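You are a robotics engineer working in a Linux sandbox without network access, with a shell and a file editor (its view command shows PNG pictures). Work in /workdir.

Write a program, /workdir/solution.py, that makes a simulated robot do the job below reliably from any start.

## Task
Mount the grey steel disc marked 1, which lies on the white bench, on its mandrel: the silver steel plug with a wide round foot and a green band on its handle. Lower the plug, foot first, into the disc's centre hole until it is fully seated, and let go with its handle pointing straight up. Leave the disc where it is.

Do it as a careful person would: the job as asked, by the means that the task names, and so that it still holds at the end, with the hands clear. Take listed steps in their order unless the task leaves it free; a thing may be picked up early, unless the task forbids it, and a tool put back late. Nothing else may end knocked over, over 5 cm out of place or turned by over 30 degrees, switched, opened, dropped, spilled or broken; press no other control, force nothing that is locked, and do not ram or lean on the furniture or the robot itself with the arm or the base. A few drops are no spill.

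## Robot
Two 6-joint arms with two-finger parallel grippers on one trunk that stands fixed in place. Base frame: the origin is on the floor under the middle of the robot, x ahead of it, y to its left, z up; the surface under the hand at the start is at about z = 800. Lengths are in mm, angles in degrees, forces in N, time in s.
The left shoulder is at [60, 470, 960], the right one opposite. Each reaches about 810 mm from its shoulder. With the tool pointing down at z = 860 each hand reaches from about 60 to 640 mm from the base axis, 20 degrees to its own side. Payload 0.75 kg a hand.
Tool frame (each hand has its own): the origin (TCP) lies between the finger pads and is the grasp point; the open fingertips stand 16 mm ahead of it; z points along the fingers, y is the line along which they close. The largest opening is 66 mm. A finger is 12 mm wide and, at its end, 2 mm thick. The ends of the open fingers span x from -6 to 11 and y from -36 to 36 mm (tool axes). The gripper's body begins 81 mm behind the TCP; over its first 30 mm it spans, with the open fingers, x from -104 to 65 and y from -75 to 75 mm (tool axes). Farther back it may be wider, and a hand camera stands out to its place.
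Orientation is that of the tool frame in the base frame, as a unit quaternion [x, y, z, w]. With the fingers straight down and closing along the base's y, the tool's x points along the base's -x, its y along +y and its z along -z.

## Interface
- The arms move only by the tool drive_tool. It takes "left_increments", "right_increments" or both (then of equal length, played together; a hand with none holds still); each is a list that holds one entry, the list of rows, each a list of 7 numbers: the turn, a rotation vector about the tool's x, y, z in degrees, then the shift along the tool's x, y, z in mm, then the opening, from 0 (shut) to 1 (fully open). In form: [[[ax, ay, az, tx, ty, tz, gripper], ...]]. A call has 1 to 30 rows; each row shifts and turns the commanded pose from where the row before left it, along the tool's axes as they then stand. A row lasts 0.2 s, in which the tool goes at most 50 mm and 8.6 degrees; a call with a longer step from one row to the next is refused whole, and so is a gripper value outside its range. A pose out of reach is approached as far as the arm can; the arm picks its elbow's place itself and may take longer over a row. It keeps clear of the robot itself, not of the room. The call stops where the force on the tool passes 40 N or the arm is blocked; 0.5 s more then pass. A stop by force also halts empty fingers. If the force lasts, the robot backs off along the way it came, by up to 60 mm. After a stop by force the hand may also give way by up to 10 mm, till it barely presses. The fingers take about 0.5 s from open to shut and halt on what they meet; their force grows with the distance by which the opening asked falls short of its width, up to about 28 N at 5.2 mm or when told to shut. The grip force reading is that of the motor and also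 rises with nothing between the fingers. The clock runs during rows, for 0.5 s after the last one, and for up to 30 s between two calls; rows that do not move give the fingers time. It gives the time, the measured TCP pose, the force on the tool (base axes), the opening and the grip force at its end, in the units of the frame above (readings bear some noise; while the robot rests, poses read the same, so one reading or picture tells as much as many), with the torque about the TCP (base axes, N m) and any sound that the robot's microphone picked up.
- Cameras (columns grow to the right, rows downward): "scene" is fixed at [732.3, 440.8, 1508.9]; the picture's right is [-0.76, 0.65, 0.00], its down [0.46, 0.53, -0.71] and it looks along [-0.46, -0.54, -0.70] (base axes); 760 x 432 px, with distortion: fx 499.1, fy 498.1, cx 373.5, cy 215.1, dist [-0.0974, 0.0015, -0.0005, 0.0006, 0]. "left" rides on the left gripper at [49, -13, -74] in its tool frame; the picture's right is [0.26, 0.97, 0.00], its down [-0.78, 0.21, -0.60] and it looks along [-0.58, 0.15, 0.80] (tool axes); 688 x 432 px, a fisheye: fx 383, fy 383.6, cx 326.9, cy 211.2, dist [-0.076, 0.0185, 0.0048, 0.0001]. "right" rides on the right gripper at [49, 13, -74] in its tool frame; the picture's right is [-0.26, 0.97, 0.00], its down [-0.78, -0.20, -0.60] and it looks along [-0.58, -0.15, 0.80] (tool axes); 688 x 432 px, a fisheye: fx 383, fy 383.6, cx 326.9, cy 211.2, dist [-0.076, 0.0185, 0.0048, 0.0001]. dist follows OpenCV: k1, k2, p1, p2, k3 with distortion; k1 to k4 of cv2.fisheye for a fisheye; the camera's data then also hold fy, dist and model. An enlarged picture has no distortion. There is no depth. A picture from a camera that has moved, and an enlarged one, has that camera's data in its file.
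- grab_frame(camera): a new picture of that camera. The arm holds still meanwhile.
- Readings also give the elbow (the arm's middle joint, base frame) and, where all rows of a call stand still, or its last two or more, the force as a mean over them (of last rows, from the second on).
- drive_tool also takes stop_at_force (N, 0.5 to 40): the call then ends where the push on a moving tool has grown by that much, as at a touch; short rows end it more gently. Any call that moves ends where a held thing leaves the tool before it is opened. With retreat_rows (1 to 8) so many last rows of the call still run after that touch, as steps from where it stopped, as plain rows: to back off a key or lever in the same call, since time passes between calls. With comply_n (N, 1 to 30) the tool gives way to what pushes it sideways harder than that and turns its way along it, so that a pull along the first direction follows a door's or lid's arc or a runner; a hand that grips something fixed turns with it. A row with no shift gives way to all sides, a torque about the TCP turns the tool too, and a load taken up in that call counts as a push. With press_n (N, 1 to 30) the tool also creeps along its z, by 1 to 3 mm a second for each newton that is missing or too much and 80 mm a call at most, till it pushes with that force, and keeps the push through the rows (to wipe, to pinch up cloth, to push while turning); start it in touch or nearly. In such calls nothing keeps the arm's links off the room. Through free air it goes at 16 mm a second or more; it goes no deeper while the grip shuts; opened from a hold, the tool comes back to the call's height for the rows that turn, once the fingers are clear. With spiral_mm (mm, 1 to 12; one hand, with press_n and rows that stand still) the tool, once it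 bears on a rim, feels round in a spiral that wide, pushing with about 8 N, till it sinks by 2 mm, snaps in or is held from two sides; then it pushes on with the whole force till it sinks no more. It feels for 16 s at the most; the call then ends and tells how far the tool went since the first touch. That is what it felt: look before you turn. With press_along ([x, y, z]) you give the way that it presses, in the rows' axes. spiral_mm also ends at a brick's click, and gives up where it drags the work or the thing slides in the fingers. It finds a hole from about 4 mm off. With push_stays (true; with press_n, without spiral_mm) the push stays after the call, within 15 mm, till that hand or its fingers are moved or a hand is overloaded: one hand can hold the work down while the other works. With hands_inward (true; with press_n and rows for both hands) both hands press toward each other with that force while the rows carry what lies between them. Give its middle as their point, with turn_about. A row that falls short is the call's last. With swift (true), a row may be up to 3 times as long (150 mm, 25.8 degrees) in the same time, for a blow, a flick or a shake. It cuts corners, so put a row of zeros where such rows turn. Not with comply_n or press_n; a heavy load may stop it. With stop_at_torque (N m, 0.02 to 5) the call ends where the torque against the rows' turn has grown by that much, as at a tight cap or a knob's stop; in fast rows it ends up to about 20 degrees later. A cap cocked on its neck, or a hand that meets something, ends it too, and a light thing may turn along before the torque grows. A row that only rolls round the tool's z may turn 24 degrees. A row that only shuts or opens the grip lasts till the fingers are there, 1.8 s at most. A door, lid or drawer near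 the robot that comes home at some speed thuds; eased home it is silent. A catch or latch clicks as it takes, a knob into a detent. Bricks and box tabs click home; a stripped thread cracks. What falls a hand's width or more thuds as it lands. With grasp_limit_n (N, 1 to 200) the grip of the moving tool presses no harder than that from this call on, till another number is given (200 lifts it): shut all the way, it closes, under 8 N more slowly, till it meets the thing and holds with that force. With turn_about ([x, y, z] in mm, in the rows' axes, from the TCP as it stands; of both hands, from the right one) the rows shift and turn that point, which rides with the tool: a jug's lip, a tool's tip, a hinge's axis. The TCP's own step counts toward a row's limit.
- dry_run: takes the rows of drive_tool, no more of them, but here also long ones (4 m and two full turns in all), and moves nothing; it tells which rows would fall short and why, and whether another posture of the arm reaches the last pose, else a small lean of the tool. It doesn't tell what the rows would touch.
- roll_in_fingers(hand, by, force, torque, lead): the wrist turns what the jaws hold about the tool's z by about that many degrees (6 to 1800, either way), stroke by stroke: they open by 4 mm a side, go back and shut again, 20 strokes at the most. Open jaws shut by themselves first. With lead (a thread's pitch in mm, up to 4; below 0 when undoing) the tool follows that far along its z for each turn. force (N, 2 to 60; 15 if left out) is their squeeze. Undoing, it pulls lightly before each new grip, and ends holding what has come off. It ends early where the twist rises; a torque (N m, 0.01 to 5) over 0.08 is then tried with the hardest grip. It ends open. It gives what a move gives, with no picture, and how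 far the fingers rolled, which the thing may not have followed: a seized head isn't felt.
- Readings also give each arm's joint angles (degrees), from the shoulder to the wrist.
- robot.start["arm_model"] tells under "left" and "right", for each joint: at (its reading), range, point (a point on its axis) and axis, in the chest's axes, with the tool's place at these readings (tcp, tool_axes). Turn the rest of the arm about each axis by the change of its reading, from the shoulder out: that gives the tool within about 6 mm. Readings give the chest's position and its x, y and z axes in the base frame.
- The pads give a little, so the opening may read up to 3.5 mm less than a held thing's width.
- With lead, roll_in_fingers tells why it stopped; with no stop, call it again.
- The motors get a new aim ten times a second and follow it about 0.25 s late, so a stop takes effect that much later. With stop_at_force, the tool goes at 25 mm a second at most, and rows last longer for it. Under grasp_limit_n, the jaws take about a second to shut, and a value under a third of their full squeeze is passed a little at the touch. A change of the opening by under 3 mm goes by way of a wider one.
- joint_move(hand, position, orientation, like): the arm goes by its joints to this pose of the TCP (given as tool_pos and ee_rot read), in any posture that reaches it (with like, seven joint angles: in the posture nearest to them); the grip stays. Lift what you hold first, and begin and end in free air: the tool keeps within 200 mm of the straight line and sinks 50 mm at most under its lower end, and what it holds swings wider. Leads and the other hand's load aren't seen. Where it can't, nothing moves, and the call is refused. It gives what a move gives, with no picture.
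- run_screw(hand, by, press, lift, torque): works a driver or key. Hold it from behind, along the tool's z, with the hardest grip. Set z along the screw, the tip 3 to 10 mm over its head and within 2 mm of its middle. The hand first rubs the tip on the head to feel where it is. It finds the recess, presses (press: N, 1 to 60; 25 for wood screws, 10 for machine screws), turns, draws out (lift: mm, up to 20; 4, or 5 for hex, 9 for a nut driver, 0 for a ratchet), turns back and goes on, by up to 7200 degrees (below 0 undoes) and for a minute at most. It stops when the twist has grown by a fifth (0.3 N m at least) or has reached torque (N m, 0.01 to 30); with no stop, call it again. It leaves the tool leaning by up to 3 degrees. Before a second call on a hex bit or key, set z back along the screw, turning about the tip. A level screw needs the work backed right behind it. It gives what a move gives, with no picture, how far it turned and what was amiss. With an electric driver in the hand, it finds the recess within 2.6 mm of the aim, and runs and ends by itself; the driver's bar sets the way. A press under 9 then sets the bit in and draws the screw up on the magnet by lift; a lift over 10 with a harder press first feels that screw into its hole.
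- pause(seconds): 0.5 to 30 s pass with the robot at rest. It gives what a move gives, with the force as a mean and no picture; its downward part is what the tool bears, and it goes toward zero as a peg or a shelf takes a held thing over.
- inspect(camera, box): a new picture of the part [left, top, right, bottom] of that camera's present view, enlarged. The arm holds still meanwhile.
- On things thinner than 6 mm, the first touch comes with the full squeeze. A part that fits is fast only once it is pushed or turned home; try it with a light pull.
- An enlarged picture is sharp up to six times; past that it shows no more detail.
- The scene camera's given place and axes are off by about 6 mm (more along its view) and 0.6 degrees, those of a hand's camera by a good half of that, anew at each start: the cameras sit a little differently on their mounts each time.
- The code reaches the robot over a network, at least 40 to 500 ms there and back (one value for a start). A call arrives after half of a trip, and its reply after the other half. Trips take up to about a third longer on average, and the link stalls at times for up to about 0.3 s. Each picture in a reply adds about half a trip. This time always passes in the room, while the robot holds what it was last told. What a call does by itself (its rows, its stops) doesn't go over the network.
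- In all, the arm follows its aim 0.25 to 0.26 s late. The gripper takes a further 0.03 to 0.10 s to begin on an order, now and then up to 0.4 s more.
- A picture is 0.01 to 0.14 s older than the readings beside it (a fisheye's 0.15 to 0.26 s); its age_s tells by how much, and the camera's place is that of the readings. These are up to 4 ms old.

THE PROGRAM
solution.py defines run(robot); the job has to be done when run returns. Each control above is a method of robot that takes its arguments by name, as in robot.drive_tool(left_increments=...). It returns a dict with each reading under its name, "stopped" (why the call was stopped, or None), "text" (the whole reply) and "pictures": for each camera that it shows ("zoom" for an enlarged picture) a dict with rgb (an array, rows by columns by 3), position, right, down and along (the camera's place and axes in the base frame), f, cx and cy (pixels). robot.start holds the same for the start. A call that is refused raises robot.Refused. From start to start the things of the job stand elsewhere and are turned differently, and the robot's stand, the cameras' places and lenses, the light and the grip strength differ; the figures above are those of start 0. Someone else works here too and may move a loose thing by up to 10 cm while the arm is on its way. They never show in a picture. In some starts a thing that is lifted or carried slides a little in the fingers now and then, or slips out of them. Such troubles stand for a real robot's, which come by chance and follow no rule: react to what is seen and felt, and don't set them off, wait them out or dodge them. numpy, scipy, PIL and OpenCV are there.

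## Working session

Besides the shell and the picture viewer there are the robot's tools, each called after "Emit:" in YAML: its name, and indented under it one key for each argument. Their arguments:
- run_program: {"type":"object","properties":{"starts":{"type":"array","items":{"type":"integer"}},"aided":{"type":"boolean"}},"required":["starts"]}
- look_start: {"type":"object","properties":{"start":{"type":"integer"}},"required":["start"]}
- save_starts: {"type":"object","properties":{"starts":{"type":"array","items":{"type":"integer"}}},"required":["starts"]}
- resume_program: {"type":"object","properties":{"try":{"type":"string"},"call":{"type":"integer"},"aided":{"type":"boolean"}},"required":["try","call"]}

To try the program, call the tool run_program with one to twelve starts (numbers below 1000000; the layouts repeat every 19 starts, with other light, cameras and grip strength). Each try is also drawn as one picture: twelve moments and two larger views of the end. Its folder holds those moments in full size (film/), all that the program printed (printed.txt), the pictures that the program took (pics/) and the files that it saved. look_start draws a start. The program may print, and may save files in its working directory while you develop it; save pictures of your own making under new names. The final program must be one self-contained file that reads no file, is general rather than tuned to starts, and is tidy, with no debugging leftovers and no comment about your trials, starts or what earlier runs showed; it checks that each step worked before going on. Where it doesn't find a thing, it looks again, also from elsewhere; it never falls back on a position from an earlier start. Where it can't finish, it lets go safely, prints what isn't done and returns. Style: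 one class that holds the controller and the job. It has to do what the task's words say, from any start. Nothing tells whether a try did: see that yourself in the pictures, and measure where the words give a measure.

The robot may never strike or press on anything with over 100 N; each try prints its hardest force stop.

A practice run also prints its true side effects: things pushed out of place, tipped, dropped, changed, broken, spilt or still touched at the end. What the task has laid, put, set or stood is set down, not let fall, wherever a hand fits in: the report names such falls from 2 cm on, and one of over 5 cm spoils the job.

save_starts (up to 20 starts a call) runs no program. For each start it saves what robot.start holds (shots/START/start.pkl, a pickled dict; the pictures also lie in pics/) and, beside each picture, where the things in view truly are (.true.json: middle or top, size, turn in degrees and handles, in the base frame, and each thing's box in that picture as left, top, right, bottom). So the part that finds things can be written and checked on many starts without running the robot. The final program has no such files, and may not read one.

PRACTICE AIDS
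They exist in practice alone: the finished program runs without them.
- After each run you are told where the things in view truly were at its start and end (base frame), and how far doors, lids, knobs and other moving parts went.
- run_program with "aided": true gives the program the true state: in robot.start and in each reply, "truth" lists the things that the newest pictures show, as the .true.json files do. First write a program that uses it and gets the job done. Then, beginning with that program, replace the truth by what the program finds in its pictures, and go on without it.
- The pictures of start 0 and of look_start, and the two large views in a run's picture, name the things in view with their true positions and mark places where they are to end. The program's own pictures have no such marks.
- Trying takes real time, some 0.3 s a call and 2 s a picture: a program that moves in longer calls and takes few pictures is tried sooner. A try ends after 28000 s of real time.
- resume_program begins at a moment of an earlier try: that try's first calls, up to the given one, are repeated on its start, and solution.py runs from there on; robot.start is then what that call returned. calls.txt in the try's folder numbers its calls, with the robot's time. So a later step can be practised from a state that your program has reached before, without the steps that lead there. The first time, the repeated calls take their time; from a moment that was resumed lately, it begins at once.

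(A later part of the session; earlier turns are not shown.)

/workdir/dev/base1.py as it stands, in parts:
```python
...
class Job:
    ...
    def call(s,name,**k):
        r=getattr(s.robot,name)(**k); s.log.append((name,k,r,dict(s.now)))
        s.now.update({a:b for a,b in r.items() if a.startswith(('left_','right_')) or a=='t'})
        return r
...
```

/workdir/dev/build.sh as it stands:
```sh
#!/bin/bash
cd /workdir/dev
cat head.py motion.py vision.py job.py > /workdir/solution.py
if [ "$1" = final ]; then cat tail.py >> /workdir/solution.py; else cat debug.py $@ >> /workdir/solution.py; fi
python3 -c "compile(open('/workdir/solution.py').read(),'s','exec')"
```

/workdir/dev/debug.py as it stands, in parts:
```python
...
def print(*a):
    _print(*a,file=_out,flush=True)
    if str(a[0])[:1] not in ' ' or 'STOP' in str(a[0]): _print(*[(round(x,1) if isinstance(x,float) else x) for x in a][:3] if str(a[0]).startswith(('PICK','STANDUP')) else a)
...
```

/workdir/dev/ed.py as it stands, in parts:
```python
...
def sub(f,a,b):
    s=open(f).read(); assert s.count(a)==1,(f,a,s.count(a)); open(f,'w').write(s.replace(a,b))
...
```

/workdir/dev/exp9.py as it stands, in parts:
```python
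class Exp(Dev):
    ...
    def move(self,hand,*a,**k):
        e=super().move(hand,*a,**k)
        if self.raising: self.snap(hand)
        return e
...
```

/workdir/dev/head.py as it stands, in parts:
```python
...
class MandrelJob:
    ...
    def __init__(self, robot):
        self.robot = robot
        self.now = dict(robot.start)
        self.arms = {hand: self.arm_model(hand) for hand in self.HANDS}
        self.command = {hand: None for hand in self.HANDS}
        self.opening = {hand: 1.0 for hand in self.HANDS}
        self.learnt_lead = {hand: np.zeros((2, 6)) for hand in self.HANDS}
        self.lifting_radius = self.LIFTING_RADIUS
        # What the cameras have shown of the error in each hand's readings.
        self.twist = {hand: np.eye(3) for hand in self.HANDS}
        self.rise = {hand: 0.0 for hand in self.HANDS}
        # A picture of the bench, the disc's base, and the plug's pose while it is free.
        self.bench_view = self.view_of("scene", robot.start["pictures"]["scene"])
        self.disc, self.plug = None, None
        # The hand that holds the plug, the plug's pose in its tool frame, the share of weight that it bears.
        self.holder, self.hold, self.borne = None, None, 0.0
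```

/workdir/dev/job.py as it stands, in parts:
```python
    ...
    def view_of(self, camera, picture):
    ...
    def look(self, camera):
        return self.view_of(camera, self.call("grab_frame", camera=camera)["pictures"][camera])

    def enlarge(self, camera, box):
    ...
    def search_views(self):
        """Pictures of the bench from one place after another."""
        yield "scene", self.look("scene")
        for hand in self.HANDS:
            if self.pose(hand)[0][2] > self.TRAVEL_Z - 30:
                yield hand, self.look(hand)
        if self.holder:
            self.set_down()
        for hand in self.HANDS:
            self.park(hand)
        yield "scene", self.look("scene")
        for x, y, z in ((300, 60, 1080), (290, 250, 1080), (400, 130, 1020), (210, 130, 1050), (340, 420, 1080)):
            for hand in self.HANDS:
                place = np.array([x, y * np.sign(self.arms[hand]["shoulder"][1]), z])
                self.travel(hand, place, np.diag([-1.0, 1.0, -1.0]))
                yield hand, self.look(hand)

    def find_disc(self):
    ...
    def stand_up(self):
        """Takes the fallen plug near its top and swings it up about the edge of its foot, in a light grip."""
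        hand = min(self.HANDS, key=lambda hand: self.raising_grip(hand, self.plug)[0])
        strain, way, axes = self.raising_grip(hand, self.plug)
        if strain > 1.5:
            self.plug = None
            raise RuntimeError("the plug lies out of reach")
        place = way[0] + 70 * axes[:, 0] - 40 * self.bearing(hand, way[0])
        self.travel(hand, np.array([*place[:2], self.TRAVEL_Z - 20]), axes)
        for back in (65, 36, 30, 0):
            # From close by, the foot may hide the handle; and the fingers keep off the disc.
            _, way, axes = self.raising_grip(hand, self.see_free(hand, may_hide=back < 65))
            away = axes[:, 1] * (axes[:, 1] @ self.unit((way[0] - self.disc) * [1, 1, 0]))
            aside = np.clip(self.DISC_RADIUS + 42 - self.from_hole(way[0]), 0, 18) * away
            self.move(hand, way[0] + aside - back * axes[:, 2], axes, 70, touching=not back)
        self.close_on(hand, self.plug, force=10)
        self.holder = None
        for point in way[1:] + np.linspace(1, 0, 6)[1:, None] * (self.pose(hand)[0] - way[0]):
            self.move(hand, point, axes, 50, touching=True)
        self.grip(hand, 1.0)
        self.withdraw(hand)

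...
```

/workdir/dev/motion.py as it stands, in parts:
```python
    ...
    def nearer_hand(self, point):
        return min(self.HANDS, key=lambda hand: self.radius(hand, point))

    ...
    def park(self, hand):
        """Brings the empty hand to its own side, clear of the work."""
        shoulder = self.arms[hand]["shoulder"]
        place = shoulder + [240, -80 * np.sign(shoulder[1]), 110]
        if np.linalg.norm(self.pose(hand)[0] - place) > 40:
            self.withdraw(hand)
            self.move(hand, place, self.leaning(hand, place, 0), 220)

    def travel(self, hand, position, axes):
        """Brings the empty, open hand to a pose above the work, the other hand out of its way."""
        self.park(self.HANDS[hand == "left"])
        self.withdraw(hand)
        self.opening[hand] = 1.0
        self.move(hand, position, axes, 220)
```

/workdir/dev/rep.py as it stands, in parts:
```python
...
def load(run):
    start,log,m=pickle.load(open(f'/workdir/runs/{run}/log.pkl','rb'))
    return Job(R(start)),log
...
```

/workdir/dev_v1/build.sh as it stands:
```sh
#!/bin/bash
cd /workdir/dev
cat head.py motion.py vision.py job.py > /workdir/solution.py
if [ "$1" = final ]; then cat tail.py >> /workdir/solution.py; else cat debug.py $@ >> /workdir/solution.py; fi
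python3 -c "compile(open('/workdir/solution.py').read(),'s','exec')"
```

Emit:
run_program:
  starts: [412,413,414,415,416,417,418,420,422,424,426,428]
  aided: true

```text
start 412: the program ran to its end; ended at 104 s after 87 calls; force stops 0; side effects: none; picture: runs/031_start412/film.png
truly, at the start (base frame, mm): bore plug middle [420.0, -52.0, 857.0], turned -102.0 degrees; bore of disc one top [427.0, 159.0, 800.0], turned 84.0 degrees; steel disc middle [427.0, 159.0, 809.0], turned 117.0 degrees
truly, at the end (base frame, mm): bore plug middle [420.0, -52.0, 857.0], turned -102.0 degrees; bore of disc one top [427.0, 159.0, 800.0], turned 84.0 degrees; steel disc middle [427.0, 159.0, 809.0], turned 117.0 degrees; lot card middle [330.0, -680.0, 800.0]
Trouble: the plug is out of reach.
Trouble: the plug is out of reach.
Trouble: the plug is out of reach.
Trouble: the plug is out of reach.
Trouble: the plug is out of reach.
Trouble: the plug is out of reach.
Trouble: the plug is out of reach.
Trouble: the plug is out of reach.
Not done: the plug is not seated in the disc marked 1.

start 413: the program ran to its end; ended at 141 s after 94 calls; force stops 0; side effects: none; picture: runs/031_start413/film.png
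truly, at the start (base frame, mm): bore plug middle [517.0, -186.0, 857.0], turned -102.0 degrees; bore of disc one top [442.0, 212.0, 800.0], turned 136.0 degrees; steel disc middle [442.0, 212.0, 809.0], turned 169.0 degrees
truly, at the end (base frame, mm): bore plug middle [442.0, 212.0, 857.0], turned -46.0 degrees; bore of disc one top [442.0, 212.0, 800.0], turned 136.0 degrees; steel disc middle [442.0, 212.0, 809.0], turned 169.0 degrees; lot card middle [380.0, -630.0, 800.0]; ink pad middle [500.0, -640.0, 808.0], turned 0.0 degrees; demagnetiser switch middle [610.0, -611.0, 839.0], turned to 8.0 degrees (shut 8.0, open -8.0)
truly, parts that move: demagnetiser switch turns from 8 (shut) to -8 (open) degrees: 8 at the start, 8 to 8 on the way, 8 at the end
PICK right 25
HANDOVER
PICK left 25.5
TOPPLE [395.8 121.5 832.2] 99.47988354196384
Trouble: toppled.
STANDUP (array([391. ,  70.9, 822.8]), array([-0.4, -0.9, -0.2]))
PICK left 20.0
SEAT
The foot is 0.6 mm above the bottom, 0.4 mm off centre, leaning 0.2 degrees.
Done: the plug is seated in the disc marked 1.

start 414: the program ran to its end; ended at 124 s after 88 calls; force stops 0; side effects: none; picture: runs/031_start414/film.png
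truly, at the start (base frame, mm): bore plug middle [581.0, 50.0, 857.0], turned -100.0 degrees; bore of disc one top [465.0, 289.0, 800.0], turned -19.0 degrees; steel disc middle [465.0, 289.0, 809.0], turned 14.0 degrees
truly, at the end (base frame, mm): bore plug middle [465.0, 289.0, 857.0], turned -82.0 degrees; bore of disc one top [465.0, 289.0, 800.0], turned -19.0 degrees; steel disc middle [465.0, 289.0, 809.0], turned 14.0 degrees; lot card middle [380.0, -630.0, 800.0]; ink pad middle [500.0, -640.0, 808.0], turned 0.0 degrees; demagnetiser switch middle [609.0, -611.0, 839.0], turned to 8.0 degrees (shut 8.0, open -8.0)
truly, parts that move: demagnetiser switch turns from 8 (shut) to -8 (open) degrees: 8 at the start, 8 to 8 on the way, 8 at the end
PICK left 40
HANDOVER
PICK left 27.6
Trouble: the plug has slid in the fingers.
PICK left 29.4
SEAT
Trouble: the plug has slid in the fingers.
PICK left 29.9
SEAT
The foot is 0.9 mm above the bottom, 0.7 mm off centre, leaning 0.3 degrees.
Done: the plug is seated in the disc marked 1.

start 415: the program ran to its end; ended at 186 s after 112 calls; force stops 0; side effects: none; picture: runs/031_start415/film.png
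truly, at the start (base frame, mm): bore plug middle [530.0, -115.0, 857.0], turned -105.0 degrees; bore of disc one top [523.0, 125.0, 800.0], turned -52.0 degrees; lot card middle [330.0, -790.0, 801.0]; rubber stamp middle [430.0, -800.0, 837.0], turned -90.0 degrees; lot card middle [330.0, -630.0, 800.0]; ink pad middle [450.0, -640.0, 808.0], turned 0.0 degrees; demagnetiser start key middle [559.0, -764.0, 840.0], slid to -0.0 (shut 0.0, open 4.0); lot letter wheel middle [504.0, -1000.0, 926.0], turned to -60.0 degrees (shut -60.0, open 60.0); demagnetiser switch middle [560.0, -611.0, 839.0], turned to 8.0 degrees (shut 8.0, open -8.0); press ram middle [532.0, -1000.0, 956.0], slid to 0.0 (shut 0.0, open 45.0); steel disc middle [523.0, 125.0, 809.0], turned -19.0 degrees; demagnetiser middle [675.0, -696.0, 845.0], turned -90.0 degrees
truly, at the end (base frame, mm): bore plug middle [523.0, 125.0, 857.0], turned -23.0 degrees; bore of disc one top [523.0, 125.0, 800.0], turned -52.0 degrees; lot card middle [330.0, -630.0, 800.0]; ink pad middle [450.0, -640.0, 808.0], turned 0.0 degrees; steel disc middle [523.0, 125.0, 809.0], turned -19.0 degrees
truly, parts that move: demagnetiser start key slides from 0 (shut) to 4 (open) mm: -0 at the start, -0 to -0 on the way, -0 at the end; lot letter wheel turns from -60 (shut) to 60 (open) degrees: -60 at the start, -60 to -60 on the way, -60 at the end; demagnetiser switch turns from 8 (shut) to -8 (open) degrees: 8 at the start, 8 to 8 on the way, 8 at the end; press ram slides from 0 (shut) to 45 (open) mm: 0 at the start, 0 to 0 on the way, 0 at the end
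PICK right 25
HANDOVER
PICK left 42.0
TOPPLE [471.2  29.7 831.1] 106.03957131603647
Trouble: toppled.
STANDUP (array([465.8,  10.7, 831. ]), array([-0.2, -1. , -0.2]))
PICK left 42.0
HANDOVER
PICK left 42.0
SEAT
The foot is 0.5 mm above the bottom, 0.4 mm off centre, leaning 0.2 degrees.
Done: the plug is seated in the disc marked 1.

start 416: the program ran to its end; ended at 121 s after 80 calls; force stops 0; side effects: none; picture: runs/031_start416/film.png
truly, at the start (base frame, mm): bore plug middle [486.0, -51.0, 857.0], turned 73.0 degrees; bore of disc one top [382.0, 134.0, 800.0], turned 116.0 degrees; steel disc middle [382.0, 134.0, 809.0], turned 149.0 degrees
truly, at the end (base frame, mm): bore plug middle [382.0, 134.0, 857.0], turned 101.0 degrees; bore of disc one top [382.0, 134.0, 800.0], turned 116.0 degrees; steel disc middle [382.0, 134.0, 809.0], turned 149.0 degrees; lot card middle [330.0, -680.0, 800.0]; ink pad middle [450.0, -690.0, 808.0], turned 0.0 degrees
truly, parts that move: demagnetiser switch turns from 8 (shut) to -8 (open) degrees: 8 at the start, 8 to 8 on the way, 8 at the end
PICK right 20
HANDOVER
PICK left 35.6
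Trouble: the plug has slid in the fingers.
PICK left 40.2
SEAT
The foot is 0.5 mm above the bottom, 0.4 mm off centre, leaning 0.3 degrees.
Done: the plug is seated in the disc marked 1.

start 417: the program ran to its end; ended at 152 s after 100 calls; force stops 0; side effects: none; picture: runs/031_start417/film.png
truly, at the start (base frame, mm): bore plug middle [543.0, -42.0, 857.0], turned 165.0 degrees; bore of disc one top [460.0, 173.0, 800.0], turned 44.0 degrees; steel disc middle [460.0, 173.0, 809.0], turned 77.0 degrees
truly, at the end (base frame, mm): bore plug middle [460.0, 173.0, 857.0], turned -160.0 degrees; bore of disc one top [460.0, 173.0, 800.0], turned 44.0 degrees; lot card middle [280.0, -580.0, 800.0]; demagnetiser switch middle [509.0, -561.0, 839.0], turned to 8.0 degrees (shut 8.0, open -8.0); ink pad middle [400.0, -590.0, 808.0], turned 0.0 degrees; steel disc middle [460.0, 173.0, 809.0], turned 77.0 degrees; rubber stamp middle [380.0, -750.0, 837.0], turned -90.0 degrees; lot card middle [280.0, -740.0, 801.0]; demagnetiser start key middle [509.0, -714.0, 840.0], slid to -0.0 (shut 0.0, open 4.0)
truly, parts that move: demagnetiser switch turns from 8 (shut) to -8 (open) degrees: 8 at the start, 8 to 8 on the way, 8 at the end; demagnetiser start key slides from 0 (shut) to 4 (open) mm: -0 at the start, -0 to -0 on the way, -0 at the end
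PICK right 35
HANDOVER
PICK left 25.5
TOPPLE [414.3  97.6 831.3] 98.77836821199799
Trouble: toppled.
STANDUP (array([386.7,  37.9, 814. ]), array([-0.4, -0.9, -0.2]))
PICK left 21.8
SEAT
The foot is 0.4 mm above the bottom, 0.2 mm off centre, leaning 0.1 degrees.
Done: the plug is seated in the disc marked 1.

start 418: the program ran to its end; ended at 124 s after 74 calls; force stops 0; side effects: none; picture: runs/031_start418/film.png
truly, at the start (base frame, mm): bore plug middle [528.0, -78.0, 857.0], turned -118.0 degrees; bore of disc one top [467.0, 187.0, 800.0], turned 102.0 degrees; lot card middle [330.0, -680.0, 800.0]; ink pad middle [450.0, -690.0, 808.0], turned 0.0 degrees; lot card middle [330.0, -840.0, 801.0]; rubber stamp middle [430.0, -850.0, 837.0], turned -90.0 degrees; demagnetiser switch middle [559.0, -661.0, 839.0], turned to 8.0 degrees (shut 8.0, open -8.0); demagnetiser start key middle [559.0, -814.0, 840.0], slid to -0.0 (shut 0.0, open 4.0); steel disc middle [467.0, 187.0, 809.0], turned 135.0 degrees; lot letter wheel middle [503.0, -1050.0, 926.0], turned to -60.0 degrees (shut -60.0, open 60.0); press ram middle [532.0, -1050.0, 956.0], slid to 0.0 (shut 0.0, open 45.0); demagnetiser middle [675.0, -746.0, 845.0], turned -90.0 degrees
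truly, at the end (base frame, mm): bore plug middle [467.0, 187.0, 857.0], turned -88.0 degrees; bore of disc one top [467.0, 187.0, 800.0], turned 102.0 degrees; steel disc middle [467.0, 187.0, 809.0], turned 135.0 degrees; lot card middle [330.0, -680.0, 800.0]; ink pad middle [450.0, -690.0, 808.0], turned 0.0 degrees; demagnetiser switch middle [559.0, -661.0, 839.0], turned to 8.0 degrees (shut 8.0, open -8.0)
truly, parts that move: demagnetiser switch turns from 8 (shut) to -8 (open) degrees: 8 at the start, 8 to 8 on the way, 8 at the end; demagnetiser start key slides from 0 (shut) to 4 (open) mm: -0 at the start, -0 to -0 on the way, -0 at the end; lot letter wheel turns from -60 (shut) to 60 (open) degrees: -60 at the start, -60 to -60 on the way, -60 at the end; press ram slides from 0 (shut) to 45 (open) mm: 0 at the start, 0 to 0 on the way, 0 at the end
PICK right 25
HANDOVER
PICK left 24.4
TOPPLE [461.7  83.5 831.4] 109.58355545691516
Trouble: toppled.
PICK left 25.2
SEAT
The foot is 0.4 mm above the bottom, 0.3 mm off centre, leaning 0.2 degrees.
Done: the plug is seated in the disc marked 1.

start 420: the program ran to its end; ended at 151 s after 81 calls; force stops 0; side effects: none; picture: runs/031_start420/film.png
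truly, at the start (base frame, mm): bore plug middle [387.0, 9.0, 857.0], turned -124.0 degrees; bore of disc one top [558.0, 245.0, 800.0], turned -115.0 degrees; steel disc middle [558.0, 245.0, 809.0], turned -82.0 degrees
truly, at the end (base frame, mm): bore plug middle [558.0, 245.0, 857.0], turned -82.0 degrees; bore of disc one top [558.0, 245.0, 800.0], turned -115.0 degrees; lot card middle [330.0, -630.0, 800.0]; steel disc middle [558.0, 245.0, 809.0], turned -82.0 degrees; ink pad middle [450.0, -640.0, 808.0], turned 0.0 degrees
truly, parts that move: demagnetiser switch turns from 8 (shut) to -8 (open) degrees: 8 at the start, 8 to 8 on the way, 8 at the end
PICK left 28.3
TOPPLE [508.5 154.5 831.5] 105.13985874587647
Trouble: toppled.
STANDUP (array([479.9, 117.8, 830.4]), array([-0.4, -0.9, -0.2]))
PICK left 25.0
SEAT
Trouble: the plug has slid in the fingers.
PICK left 36.1
SEAT
The foot is 0.6 mm above the bottom, 0.5 mm off centre, leaning 0.3 degrees.
Done: the plug is seated in the disc marked 1.

start 422: the program ran to its end; ended at 221 s after 138 calls; force stops 4, the hardest at 40 N; side effects: none; picture: runs/031_start422/film.png
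truly, at the start (base frame, mm): bore plug middle [445.0, -142.0, 857.0], turned 140.0 degrees; bore of disc one top [521.0, 309.0, 800.0], turned -5.0 degrees; steel disc middle [521.0, 309.0, 809.0], turned 29.0 degrees
truly, at the end (base frame, mm): bore plug middle [521.0, 309.0, 857.0], turned 109.0 degrees; bore of disc one top [521.0, 309.0, 800.0], turned -5.0 degrees; steel disc middle [521.0, 309.0, 809.0], turned 29.0 degrees; lot card middle [330.0, -630.0, 800.0]; ink pad middle [450.0, -640.0, 808.0], turned 0.0 degrees
truly, parts that move: demagnetiser switch turns from 8 (shut) to -8 (open) degrees: 8 at the start, 8 to 8 on the way, 8 at the end
PICK right 33.8
HANDOVER
PICK left 24.5
TOPPLE [531.  206.5 830.8] 108.18276255269498
Trouble: toppled.
STANDUP (array([572.9, 184.7, 835.7]), array([ 0.2, -1. , -0.2]))
   STOP drive_tool stopped in row 6 (left hand): the force on the tool passed its limit at 40 N (the readings [[1.1, 0.0, -1.2], [6.3, 2.3, 6.7]] bore=[572.0, 112.0, 821.0]/99 stee=[864.0, -239.0, 828.0]/0
Trouble: stopped in row 6 (left hand): the force on the tool passed its limit at 40 N (the readings are from after the stop); the commanded pose is now the measured one.
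STANDUP (array([566.7, 171. , 829.6]), array([ 0.2, -1. , -0.1]))
   STOP drive_tool stopped in row 7 (left hand): the force on the tool passed its limit at 40 N (the readings [[-11.1, 6.4, -1.1], [6.1, 1.9, 5.9]] bore=[572.0, 112.0, 821.0]/99 stee=[864.0, -239.0, 828.0]/0
Trouble: stopped in row 7 (left hand): the force on the tool passed its limit at 40 N (the readings are from after the stop); the commanded pose is now the measured one.
STANDUP (array([566.7, 171. , 829.8]), array([ 0.2, -1. , -0.1]))
   STOP drive_tool stopped in row 6 (left hand): the force on the tool passed its limit at 40 N (the readings [[-8.8, 5.2, -1.9], [1.3, 0.0, 1.7]] bore=[572.0, 112.0, 821.0]/99 stee=[864.0, -239.0, 828.0]/0
Trouble: stopped in row 6 (left hand): the force on the tool passed its limit at 40 N (the readings are from after the stop); the commanded pose is now the measured one.
STANDUP (array([567. , 171.2, 830. ]), array([ 0.2, -1. , -0.1]))
   STOP drive_tool stopped in row 6 (left hand): the force on the tool passed its limit at 40 N (the readings [[2.2, -0.8, -0.3], [0.8, 0.0, -0.2]] bore=[572.0, 112.0, 821.0]/99 stee=[864.0, -239.0, 828.0]/0
Trouble: stopped in row 6 (left hand): the force on the tool passed its limit at 40 N (the readings are from after the stop); the commanded pose is now the measured one.
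STANDUP (array([566.8, 171.1, 829.8]), array([ 0.2, -1. , -0.1]))
PICK left 42.0
SEAT
The foot is 0.7 mm above the bottom, 0.5 mm off centre, leaning 0.2 degrees.
Done: the plug is seated in the disc marked 1.

start 424: the program ran to its end; ended at 118 s after 72 calls; force stops 0; side effects: none; picture: runs/031_start424/film.png
truly, at the start (base frame, mm): bore plug middle [581.0, 5.0, 857.0], turned -21.0 degrees; bore of disc one top [394.0, 197.0, 800.0], turned 103.0 degrees; steel disc middle [394.0, 197.0, 809.0], turned 136.0 degrees
truly, at the end (base frame, mm): bore plug middle [394.0, 197.0, 857.0], turned 17.0 degrees; bore of disc one top [394.0, 197.0, 800.0], turned 103.0 degrees; steel disc middle [394.0, 197.0, 809.0], turned 136.0 degrees; lot card middle [330.0, -630.0, 800.0]; ink pad middle [450.0, -640.0, 808.0], turned 0.0 degrees; demagnetiser switch middle [559.0, -611.0, 839.0], turned to 8.0 degrees (shut 8.0, open -8.0)
truly, parts that move: demagnetiser switch turns from 8 (shut) to -8 (open) degrees: 8 at the start, 8 to 8 on the way, 8 at the end
PICK right 55
HANDOVER
PICK left 24.9
Trouble: the plug has slid in the fingers.
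PICK left 20.0
SEAT
The foot is 1.5 mm above the bottom, 1.3 mm off centre, leaning 0.3 degrees.
Done: the plug is seated in the disc marked 1.

start 426: the program ran to its end; ended at 182 s after 96 calls; force stops 0; side effects: none; picture: runs/031_start426/film.png
truly, at the start (base frame, mm): bore plug middle [411.0, -5.0, 857.0], turned -50.0 degrees; bore of disc one top [422.0, 164.0, 800.0], turned 41.0 degrees; steel disc middle [422.0, 164.0, 809.0], turned 74.0 degrees
truly, at the end (base frame, mm): bore plug middle [422.0, 164.0, 857.0], turned -2.0 degrees; bore of disc one top [422.0, 164.0, 800.0], turned 41.0 degrees; steel disc middle [422.0, 164.0, 809.0], turned 74.0 degrees; lot card middle [330.0, -630.0, 800.0]; ink pad middle [450.0, -640.0, 808.0], turned 0.0 degrees
truly, parts that move: demagnetiser switch turns from 8 (shut) to -8 (open) degrees: 8 at the start, 8 to 8 on the way, 8 at the end
PICK right 40.2
HANDOVER
PICK left 23.8
TOPPLE [375.2  65.7 831. ] 104.7570228248392
Trouble: toppled.
STANDUP (array([337.5,  30.1, 825.7]), array([-0.5, -0.9, -0.2]))
PICK left 20.0
SEAT
The foot is -3.0 mm above the bottom, 0.5 mm off centre, leaning 2.5 degrees.
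Done: the plug is seated in the disc marked 1.

start 428: the program ran to its end; ended at 233 s after 129 calls; force stops 0; side effects: none; picture: runs/031_start428/film.png
truly, at the start (base frame, mm): bore plug middle [479.0, -217.0, 857.0], turned -111.0 degrees; bore of disc one top [509.0, 85.0, 800.0], turned -75.0 degrees; steel disc middle [509.0, 85.0, 809.0], turned -42.0 degrees
truly, at the end (base frame, mm): bore plug middle [509.0, 85.0, 857.0], turned -66.0 degrees; bore of disc one top [509.0, 85.0, 800.0], turned -75.0 degrees; lot card middle [330.0, -680.0, 800.0]; ink pad middle [450.0, -690.0, 808.0], turned 0.0 degrees; demagnetiser switch middle [560.0, -661.0, 839.0], turned to 8.0 degrees (shut 8.0, open -8.0); steel disc middle [509.0, 85.0, 809.0], turned -42.0 degrees
truly, parts that move: demagnetiser switch turns from 8 (shut) to -8 (open) degrees: 8 at the start, 8 to 8 on the way, 8 at the end
PICK right 33.8
HANDOVER
PICK left 42.0
TOPPLE [460.8 -19.9 829.2] 110.94850531861086
Trouble: toppled.
PICK left 42.0
SEAT
HANDOVER
PICK left 42.0
SEAT
The foot is 0.3 mm above the bottom, 0.5 mm off centre, leaning 0.4 degrees.
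Done: the plug is seated in the disc marked 1.
```

```bash
cd /workdir; head -20 runs/031_start412/dbg.txt | cut -c1-210; echo; grep -A12 STANDUP runs/031_start422/dbg.txt | cut -c1-230 | grep -v "plug v" | head -50; ls runs/031_start412/pics | head
```

```text
   disc v01_c1.jpg [(array([430.7, 151.7, 796.2]), array([-0.1, -0. ]), '255/0.91')] 
   mark 0.97
   plug v02_c4.jpg (array([422.8, -61.9, 795.2]), array([-0. , -0.1]), '174/0.93') bore=[420.0, -52.0, 857.0]/0 stee=[427.0, 159.0, 809.0]/0 cpu 0.1 
 c6 t=4.1 mv l [ 300.4  389.9 1070.2] d=221 err [ 0.2 -0.5 -1.6] [0.2 0.4 0.1] lead [-0.2 -1.5  0.1 -0.1 -0.2 -0.5] q3,5=109,92 F[11.7, -5.1, 8.4] w66.1 
 c8 t=7.6 mv r [ 300.2 -390.1 1070.2] d=282 err [ 0.3 -0.5 -1.5] [-0.1  0.1  0.2] lead [-0.1 -1.2 -0.1  0.2  0.3  0. ] q3,5=109,91 F[10.4, 4.8, 6.1] w65.8 
   PLACE ('right', array([422.8, -61.9, 795.2])) [565. 230. 800.] [559, 863]
Trouble: the plug is out of reach.
   plug v03_c11.jpg None bore=[420.0, -52.0, 857.0]/0 stee=[427.0, 159.0, 809.0]/0 cpu 0.4 [(54, 0.61), (77, 0.63)]
   plug v04_c12.jpg None bore=[420.0, -52.0, 857.0]/0 stee=[427.0, 159.0, 809.0]/0 cpu 0.0 []
 c14 t=11.6 mv l [ 300.   60. 1080.] d=330 err [-0.2 -0.1 -0.7] [-0.1 -0.3  0. ] lead [-0.   0.1 -1.5  0.1  0.7  0.2] q3,5=50,104 F[-12.1, 21.2, -13.5] w66.1 
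   plug v05_c15.jpg None bore=[420.0, -52.0, 857.0]/0 stee=[427.0, 159.0, 809.0]/0 cpu 0.3 [(58, 0.55), (65, 0.78)]
 c16 t=14.9 mv l [ 300.4  389.9 1070.2] d=330 err [-0.5  0.8 -0.6] [0.1 0.1 0.1] lead [-0.1 -1.3 -0.1  0.2  0.1 -0.3] q3,5=109,91 F[10.9, -4.6, 6.0] w66.1 
 c17 t=17.9 mv r [ 300.  -60. 1080.] d=331 err [ 1.   0.6 -0.5] [ 0.   0.  -0.1] lead [ 0.2 -0.5 -0.5  0.1  0.   0.2] q3,5=49,105 F[-11.0, -20.6, -13.2] w65.8 
   plug v06_c18.jpg (array([467.6, -88.6, 808.3]), array([-6.7,  8. ]), '156/0.84') bore=[420.0, -52.0, 857.0]/0 stee=[427.0, 159.0, 809.0]/0 cpu 0.1 
 c19 t=21.1 mv r [ 300.2 -390.1 1070.2] d=331 err [ 0.2 -0.3  1. ] [ 0.1 -0.5  0.1] lead [-0.1 -0.9 -0.1  0.1  0.3 -0.1] q3,5=109,91 F[10.8, 6.1, 4.2] w65.8 
   PLACE ('right', array([467.6, -88.6, 808.3])) [565. 230. 800.] [559, 863]
Trouble: the plug is out of reach.
   plug v07_c22.jpg None bore=[420.0, -52.0, 857.0]/0 stee=[427.0, 159.0, 809.0]/0 cpu 0.3 [(55, 0.6), (82, 0.66)]
   plug v08_c23.jpg None bore=[420.0, -52.0, 857.0]/0 stee=[427.0, 159.0, 809.0]/0 cpu 0.0 []
 c25 t=25.0 mv l [ 300.   60. 1080.] d=331 err [ 1.3 -1.1  0.5] [-0.1  0.   0. ] lead [ 0.1 -0.4 -0.4  0.  -0.2  0.3] q3,5=49,105 F[-4.3, 7.1, -1.4] w66.1 

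STANDUP (array([572.9, 184.7, 835.7]), array([ 0.2, -1. , -0.2]))
 c47 t=77.0 mv l [551.5 186.4 960. ] d=31 err [ 0.5  1.2 -1. ] [ 0.2  0.1 -0. ] lead [-0.  -0.4 -0.7  0.3 -0.1 -0.2] q3,5=74,55 F[-19.2, 7.4, -3.7] w66.0 
 c49 t=80.7 mv l [569.3 113.4 879.2] d=110 err [ 0.1  1.4 -2.6] [ 0.1 -0.3  0.4] lead [ 0.1 -0.1 -1.7  0.4  1.1  0.2] q3,5=52,63 F[-23.9, 13.7, -0.4] w66.0 
 c51 t=83.3 mv l [569.6 101.8 852.4] d=27 err [ 1.6 -0.1  1.9] [-0.1 -0.4 -0.1] lead [ 0.2 -3.   0.  -0.1 -0.1 -0. ] q3,5=61,48 F[25.3, -14.8, -3.7] w66.0 
 c53 t=85.1 mv l [573.2  99.9 846.1] d=9 err [ 1.9 -1.   0.6] [-0.1 -0.4 -0.1] lead [ 0.  -0.4 -0.9  0.2  0.2 -0. ] q3,5=59,48 F[-19.3, 12.2, 1.9] w66.0 
   STOP drive_tool stopped in row 6 (left hand): the force on the tool passed its limit at 40 N (the readings [[1.1, 0.0, -1.2], [6.3, 2.3, 6.7]] bore=[572.0, 112.0, 821.0]/99 stee=[864.0, -239.0, 828.0]/0
Trouble: stopped in row 6 (left hand): the force on the tool passed its limit at 40 N (the readings are from after the stop); the commanded pose is now the measured one.
STANDUP (array([566.7, 171. , 829.6]), array([ 0.2, -1. , -0.1]))
 c57 t=91.5 mv l [543.5 118.5 980. ] d=155 err [-0.5  0.1  1.1] [-0.1  0.1 -0. ] lead [-0.  -2.7 -0.1 -0.2 -0.1  0.3] q3,5=63,59 F[15.6, -10.0, -2.5] w66.0 
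 c58 t=93.0 mv l [544.9 172.6 960. ] d=58 err [-1.1 -1.7  1.7] [ 0.1 -0.  -0.1] lead [-0.3 -2.6  0.2  0.4 -0.5 -0.6] q3,5=73,56 F[21.7, -10.7, 1.6] w66.0 
 c60 t=96.6 mv l [570.6 112.3 877.3] d=106 err [ 0.8 -0.5  0.3] [ 0.1 -0.3 -0.3] lead [ 0.1 -0.5 -0.7  0.4  0.1  0.4] q3,5=50,64 F[-25.6, 14.0, -0.7] w66.0 
 c62 t=99.2 mv l [570.1 102.  852.2] d=27 err [-1.4 -0.2 -1. ] [ 0.4  0.1 -0.3] lead [-0.  -2.9  0.1  0.2 -0.4 -0.2] q3,5=61,48 F[24.0, -13.9, -3.2] w66.0 
 c64 t=101.0 mv l [573.2 100.3 846.4] d=7 err [0.6 0.2 1. ] [ 0.  -0.2  0.1] lead [-0.2 -0.3 -0.9  0.3 -0.1 -0.3] q3,5=60,48 F[-23.6, 12.3, 1.1] w66.0 
   STOP drive_tool stopped in row 7 (left hand): the force on the tool passed its limit at 40 N (the readings [[-11.1, 6.4, -1.1], [6.1, 1.9, 5.9]] bore=[572.0, 112.0, 821.0]/99 stee=[864.0, -239.0, 828.0]/0
Trouble: stopped in row 7 (left hand): the force on the tool passed its limit at 40 N (the readings are from after the stop); the commanded pose is now the measured one.
STANDUP (array([566.7, 171. , 829.8]), array([ 0.2, -1. , -0.1]))
 c68 t=107.4 mv l [542.3 119.5 980. ] d=155 err [ 0.5  0.8 -0.1] [-0.1 -0.2  0.1] lead [-0.1 -2.6 -0.3 -0.1  0.5  0.3] q3,5=63,59 F[17.2, -10.3, -0.8] w65.9 
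 c69 t=108.9 mv l [544.8 172.6 960. ] d=56 err [0.6 0.6 0.9] [ 0.  -0.2 -0.1] lead [-0.1 -2.4 -0.2  0.2 -0.1 -0.1] q3,5=74,55 F[20.4, -10.7, 0.5] w65.9 
 c71 t=112.5 mv l [569.9 112.6 877.8] d=106 err [ 0.3  1.5 -0.8] [ 0.2 -0.  -0. ] lead [ 0.1 -0.3 -1.1  0.3  0.1  0.4] q3,5=51,64 F[-24.1, 13.9, 0.3] w65.9 
 c73 t=115.0 mv l [569.8 102.1 852.4] d=27 err [ 0.4 -0.6 -1.4] [ 0.1 -0.1 -0. ] lead [ 0.  -3.   0.1  0.1 -0.1 -0.3] q3,5=61,48 F[24.5, -14.6, -4.3] w65.9 
 c75 t=116.8 mv l [573.1 100.2 846.3] d=6 err [ 1.4 -1.2  0.5] [ 0.1 -0.2 -0.1] lead [-0.2 -0.7 -0.2  0.4 -0.3 -0.4] q3,5=59,48 F[-22.6, 13.6, 1.5] w65.9 
   STOP drive_tool stopped in row 6 (left hand): the force on the tool passed its limit at 40 N (the readings [[-8.8, 5.2, -1.9], [1.3, 0.0, 1.7]] bore=[572.0, 112.0, 821.0]/99 stee=[864.0, -239.0, 828.0]/0
Trouble: stopped in row 6 (left hand): the force on the tool passed its limit at 40 N (the readings are from after the stop); the commanded pose is now the measured one.
STANDUP (array([567. , 171.2, 830. ]), array([ 0.2, -1. , -0.1]))
 c79 t=123.2 mv l [540.7 118.7 980. ] d=155 err [-1.1  0.7 -3. ] [0.2 0.3 0. ] lead [-0.2 -2.7 -0.5  0.   0.2  0.2] q3,5=64,60 F[6.5, -4.4, -4.6] w65.9 
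 c80 t=124.7 mv l [545.1 172.8 960. ] d=56 err [ 0.8 -1.1  2.2] [-0.1 -0.2 -0. ] lead [-0.2 -2.6  0.   0.2 -0.2 -0.3] q3,5=73,56 F[21.0, -10.8, 1.2] w65.9 
 c82 t=128.3 mv l [570.2 112.7 877.6] d=106 err [-1.6  1.2 -0.5] [0.1 0.2 0.3] lead [ 0.1 -0.1 -1.4  0.2  0.3  0.1] q3,5=51,63 F[-25.2, 14.3, 0.1] w65.9 
 c84 t=130.8 mv l [569.8 101.7 852.2] d=28 err [-0.4  0.6  1.3] [-0.1  0.1 -0.1] lead [ 0.1 -2.7 -0.3 -0.3 -0.3  0. ] q3,5=61,48 F[23.7, -14.1, -3.4] w65.9 
 c86 t=132.6 mv l [573.2 100.2 846.3] d=8 err [0.7 0.3 0.6] [ 0.  -0.2 -0.1] lead [-0.  -0.2 -1.1  0.1  0.1 -0.1] q3,5=59,48 F[-16.8, 10.7, 2.3] w65.9 
   STOP drive_tool stopped in row 6 (left hand): the force on the tool passed its limit at 40 N (the readings [[2.2, -0.8, -0.3], [0.8, 0.0, -0.2]] bore=[572.0, 112.0, 821.0]/99 stee=[864.0, -239.0, 828.0]/0
Trouble: stopped in row 6 (left hand): the force on the tool passed its limit at 40 N (the readings are from after the stop); the commanded pose is now the measured one.
STANDUP (array([566.8, 171.1, 829.8]), array([ 0.2, -1. , -0.1]))
 c90 t=139.0 mv l [542.7 118.  980. ] d=155 err [ 2.   1.  -0.1] [-0.1 -0.3  0.1] lead [-0.  -2.6 -0.3 -0.1  0.4  0.5] q3,5=63,59 F[18.1, -11.8, -0.7] w65.9 
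 c91 t=140.5 mv l [544.9 172.7 960. ] d=57 err [0.3 0.4 0.8] [ 0.2 -0.1 -0.1] lead [-0.2 -2.5 -0.1  0.4 -0.4 -0.3] q3,5=73,56 F[21.9, -10.8, 0.3] w65.9 
 c93 t=144.0 mv l [570.3 112.4 877.8] d=106 err [-0.2 -0.4 -1.2] [ 0.2 -0.1 -0.2] lead [ 0.  -0.4 -1.   0.3  0.1  0.3] q3,5=50,64 F[-25.2, 14.2, -1.1] w65.9 
 c95 t=147.1 mv l [576.1  99.6 850.3] d=30 err [ 0.5  0.3 -0.1] [ 0.2 -0.1  0. ] lead [ 0.  -0.4 -0.8  0.3 -0.3  0.1] q3,5=46,63 F[-19.4, 11.2, 1.5] w65.9 
 c97 t=149.1 mv l [572.2 100.1 846.9] d=5 err [ 0.5  0.7 -0.8] [ 0.1 -0.1 -0.3] lead [ 0.1 -2.9 -0.1 -0.1 -0.2  0.2] q3,5=60,48 F[20.9, -11.0, -4.5] w65.9 
 c99 t=151.7 mv l [579.8  87.3 820.2] d=30 err [ 3.6  1.2 12.9] [-0.5 -0.7 -0. ] lead [ 0.4  0.7 -0.6 -0.2 -0.7  0.6] q3,5=54,48 F[-24.9, 18.1, 12.4] w65.9 T
 c100 grip left 0.0 23.9 7.9 [581.5  83.4 828.9] twist [ 0.8 -2.4 -0.4] 10.0
 c101 t=159.8 mv l [578.1  68.6 856.5] d=32 err [ 0.8  3.3 -5.9] [0.7 0.2 0.2] lead [ 0.2 -0.8 -1.1  0.5  0.1  0.1] q3,5=48,54 F[-24.9, 18.9, -2.2] w23.6 T
000_left.json
000_left.png
000_right.json
000_right.png
000_scene.json
000_scene.png
001_scene.json
001_scene.png
002_zoom.json
002_zoom.png
```

View /workdir/runs/031_start412/film.png

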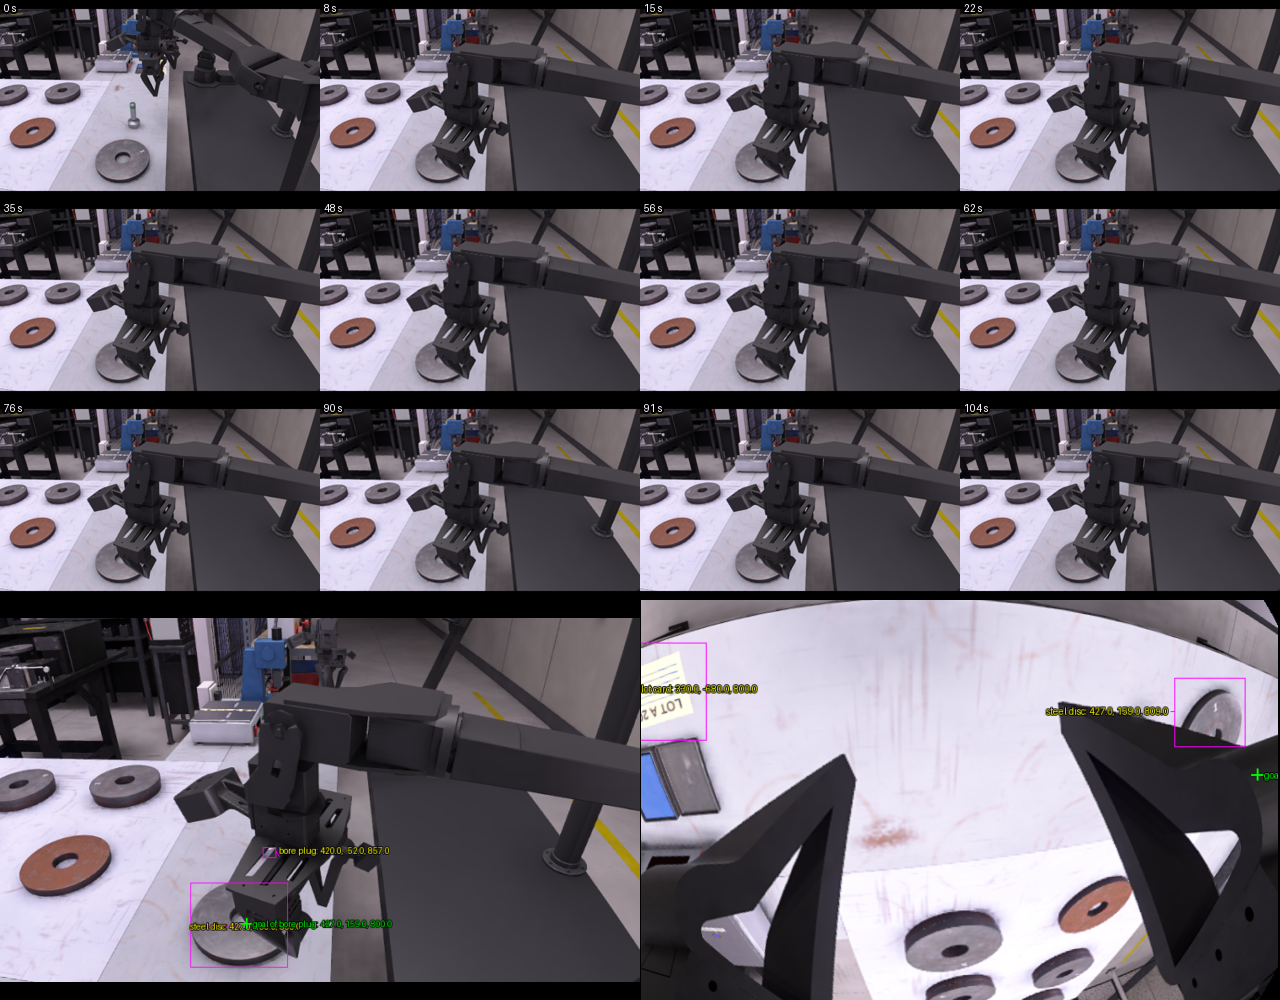

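```bash
cd /workdir/dev; python3 - <<'EOF'
from ed import *
sub('job.py','''        return self.view_of(camera, self.call("grab_frame", camera=camera)["pictures"][camera])
''','''        view = self.view_of(camera, self.call("grab_frame", camera=camera)["pictures"][camera])
        if camera == "scene":
            self.bench_view["image"] = np.maximum(self.bench_view["image"], view["image"])
        return view
''')
sub('head.py','''        # A picture of the bench, the disc's base, and the plug's pose while it is free.
        self.bench_view = self.view_of("scene", robot.start["pictures"]["scene"])
''','''        # The bench without the dark arms: the brightest that the fixed camera has shown of each spot.
        self.bench_view = self.view_of("scene", robot.start["pictures"]["scene"])
        # The disc's base, and the plug's pose while it is free.
''')
sub('job.py','''                self.travel(hand, place, np.diag([-1.0, 1.0, -1.0]))
''','''                self.travel(hand, place, np.diag([-1.0, 1.0, -1.0]))
                yield "scene", self.look("scene")
''')
sub('job.py','''                self.park(hand)
            self.bench_view, hand = self.look("scene"), self.nearer_hand(base)
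''','''                self.park(hand)
                self.look("scene")
            hand = self.nearer_hand(base)
''')
sub('job.py','''            self.move(hand, way[0] + aside - back * axes[:, 2], axes, 70, touching=not back)
        self.close_on''','''            try:
                self.move(hand, way[0] + aside - back * axes[:, 2], axes, 70 if back else 40, touching=not back)
            except RuntimeError:
                # A stop in the last move means that the fingertips have reached the bench.
                if back:
                    raise
        self.close_on''')
EOF
./build.sh; cd ..; ls shots | tr '\n' ' '; python3 - <<'EOF'
import json,glob,numpy as np
seen={}
for f in glob.glob('/workdir/runs/*/pics/000_scene.json')+glob.glob('/workdir/shots/*/pics/000_scene.json'):
    s=f.split('/')[3].split('start')[-1]
    if f.split('/')[3].startswith(('027','028','029')): continue
    j=json.load(open(f)); seen[int(s)]=(j['position'],j['along'],j['f'])
for s in sorted(seen,key=lambda s:seen[s][0][0]): print(s,seen[s])
EOF
```

```text
0 1 10 11 12 13 14 15 16 17 18 2 3 4 5 6 7 8 9 15 ([-227.6, 389.0, 1479.4], [0.6831, -0.4753, -0.5544], 550.1)
412 ([275.9, 654.3, 1362.2], [0.0503, -0.8559, -0.5146], 483.0)
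5 ([308.6, 403.6, 1588.7], [0.1352, -0.6655, -0.734], 421.7)
3 ([427.2, -327.9, 1605.7], [-0.1623, 0.5147, -0.8419], 545.6)
401 ([536.6, -457.5, 1482.2], [-0.2593, 0.7191, -0.6447], 550.1)
18 ([615.6, 402.3, 1586.5], [-0.3106, -0.496, -0.8109], 526.2)
388 ([630.9, 493.4, 1476.6], [-0.4376, -0.596, -0.6732], 498.0)
384 ([640.3, -350.2, 1619.7], [-0.3422, 0.4537, -0.8228], 544.7)
1 ([641.6, 495.4, 1571.1], [-0.4166, -0.4867, -0.7679], 457.3)
417 ([669.3, 402.0, 1558.5], [-0.3834, -0.4998, -0.7767], 522.3)
413 ([674.0, 445.6, 1564.5], [-0.4008, -0.5351, -0.7437], 472.4)
17 ([674.7, -798.8, 1690.0], [-0.3921, 0.5366, -0.7472], 489.8)
16 ([675.1, 484.7, 1461.3], [-0.3699, -0.6485, -0.6653], 488.1)
409 ([683.9, 324.0, 1551.0], [-0.4194, -0.4948, -0.7611], 476.3)
12 ([684.1, -402.9, 1392.4], [-0.5641, 0.6084, -0.5583], 550.1)
385 ([687.6, -341.3, 1599.1], [-0.3743, 0.3759, -0.8477], 550.1)
8 ([722.1, 164.9, 1569.0], [-0.5789, -0.1732, -0.7968], 496.4)
10 ([723.3, 347.7, 1509.5], [-0.4698, -0.5221, -0.7118], 475.1)
0 ([732.3, 440.8, 1508.9], [-0.464, -0.5386, -0.7032], 499.1)
13 ([734.1, 325.6, 1503.1], [-0.5613, -0.4236, -0.711], 485.9)
402 ([759.0, 543.3, 1384.8], [-0.5615, -0.6131, -0.5557], 484.7)
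389 ([767.7, 337.2, 1631.0], [-0.4424, -0.4909, -0.7505], 443.4)
2 ([769.0, 502.3, 1525.7], [-0.501, -0.5061, -0.702], 444.4)
428 ([788.4, 328.1, 1476.3], [-0.5502, -0.4962, -0.6716], 475.9)
6 ([813.5, 463.2, 1451.2], [-0.5406, -0.5708, -0.618], 550.1)
405 ([824.1, 315.3, 1639.5], [-0.5128, -0.4422, -0.7359], 527.3)
424 ([830.1, 527.0, 1376.4], [-0.557, -0.6435, -0.525], 550.1)
407 ([856.1, 44.8, 1460.1], [-0.7525, 0.0132, -0.6585], 509.3)
416 ([866.6, 449.5, 1803.1], [-0.5098, -0.4054, -0.7588], 550.1)
4 ([867.2, 170.9, 1622.0], [-0.6086, -0.1268, -0.7833], 479.5)
414 ([868.0, 260.0, 1558.4], [-0.622, -0.184, -0.7611], 550.1)
406 ([873.2, 146.7, 1549.5], [-0.6358, -0.2347, -0.7353], 550.1)
403 ([884.1, 11.9, 1611.4], [-0.6354, 0.0963, -0.7661], 550.1)
408 ([892.4, -238.2, 1464.6], [-0.667, 0.3504, -0.6575], 550.1)
426 ([894.9, 243.4, 1359.1], [-0.7939, -0.2791, -0.5401], 491.5)
381 ([896.1, 433.9, 1373.9], [-0.7307, -0.4098, -0.546], 474.5)
422 ([897.3, -598.0, 1766.4], [-0.4624, 0.5528, -0.6933], 550.1)
380 ([919.3, 272.3, 1439.9], [-0.7081, -0.3351, -0.6215], 512.2)
9 ([931.8, 79.3, 1489.6], [-0.7129, -0.1068, -0.6931], 486.4)
411 ([945.8, 407.1, 1774.7], [-0.6054, -0.333, -0.7229], 550.1)
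7 ([964.8, -522.0, 1698.5], [-0.6605, 0.2149, -0.7194], 550.1)
386 ([985.1, -241.9, 1702.8], [-0.641, 0.0341, -0.7668], 532.1)
418 ([990.9, 340.4, 1462.3], [-0.6564, -0.4733, -0.5875], 541.8)
390 ([993.0, 62.4, 1394.2], [-0.7943, -0.1693, -0.5835], 514.8)
415 ([1014.7, -694.4, 1611.4], [-0.7001, 0.4036, -0.589], 550.1)
400 ([1017.9, 540.3, 1780.6], [-0.62, -0.3438, -0.7052], 550.1)
382 ([1036.7, 135.3, 1898.4], [-0.5905, -0.0278, -0.8065], 550.1)
11 ([1041.1, 268.0, 1508.9], [-0.675, -0.4104, -0.6131], 527.3)
410 ([1045.6, -545.5, 1665.5], [-0.6945, 0.2737, -0.6654], 550.1)
420 ([1080.9, 664.4, 1661.9], [-0.6245, -0.4854, -0.6119], 550.1)
404 ([1081.5, -316.8, 1645.7], [-0.7056, 0.0304, -0.7079], 550.1)
387 ([1088.9, 605.7, 1574.8], [-0.6376, -0.5532, -0.5361], 550.1)
14 ([1096.8, 71.6, 1589.3], [-0.7169, -0.2409, -0.6542], 550.1)
391 ([1160.5, 610.8, 1642.5], [-0.6104, -0.5564, -0.5638], 550.1)
383 ([1362.3, -424.4, 1806.8], [-0.7877, 0.156, -0.596], 550.1)
```

Emit:
save_starts:
  starts: [500,501,502,503,504,505,506,507,508,509,510,511,512,513,514,515,516,517,518,519]

```text
shots/500: start.pkl, pics/000_scene.true.json, pics/000_right.true.json, pics/000_left.true.json
shots/501: start.pkl, pics/000_scene.true.json, pics/000_right.true.json, pics/000_left.true.json
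shots/502: start.pkl, pics/000_scene.true.json, pics/000_right.true.json, pics/000_left.true.json
shots/503: start.pkl, pics/000_scene.true.json, pics/000_right.true.json, pics/000_left.true.json
shots/504: start.pkl, pics/000_scene.true.json, pics/000_right.true.json, pics/000_left.true.json
shots/505: start.pkl, pics/000_scene.true.json, pics/000_right.true.json, pics/000_left.true.json
shots/506: start.pkl, pics/000_scene.true.json, pics/000_right.true.json, pics/000_left.true.json
shots/507: start.pkl, pics/000_scene.true.json, pics/000_right.true.json, pics/000_left.true.json
shots/508: start.pkl, pics/000_scene.true.json, pics/000_right.true.json, pics/000_left.true.json
shots/509: start.pkl, pics/000_scene.true.json, pics/000_right.true.json, pics/000_left.true.json
shots/510: start.pkl, pics/000_scene.true.json, pics/000_right.true.json, pics/000_left.true.json
shots/511: start.pkl, pics/000_scene.true.json, pics/000_right.true.json, pics/000_left.true.json
shots/512: start.pkl, pics/000_scene.true.json, pics/000_right.true.json, pics/000_left.true.json
shots/513: start.pkl, pics/000_scene.true.json, pics/000_right.true.json, pics/000_left.true.json
shots/514: start.pkl, pics/000_scene.true.json, pics/000_right.true.json, pics/000_left.true.json
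shots/515: start.pkl, pics/000_scene.true.json, pics/000_right.true.json, pics/000_left.true.json
shots/516: start.pkl, pics/000_scene.true.json, pics/000_right.true.json, pics/000_left.true.json
shots/517: start.pkl, pics/000_scene.true.json, pics/000_right.true.json, pics/000_left.true.json
shots/518: start.pkl, pics/000_scene.true.json, pics/000_right.true.json, pics/000_left.true.json
shots/519: start.pkl, pics/000_scene.true.json, pics/000_right.true.json, pics/000_left.true.json
```

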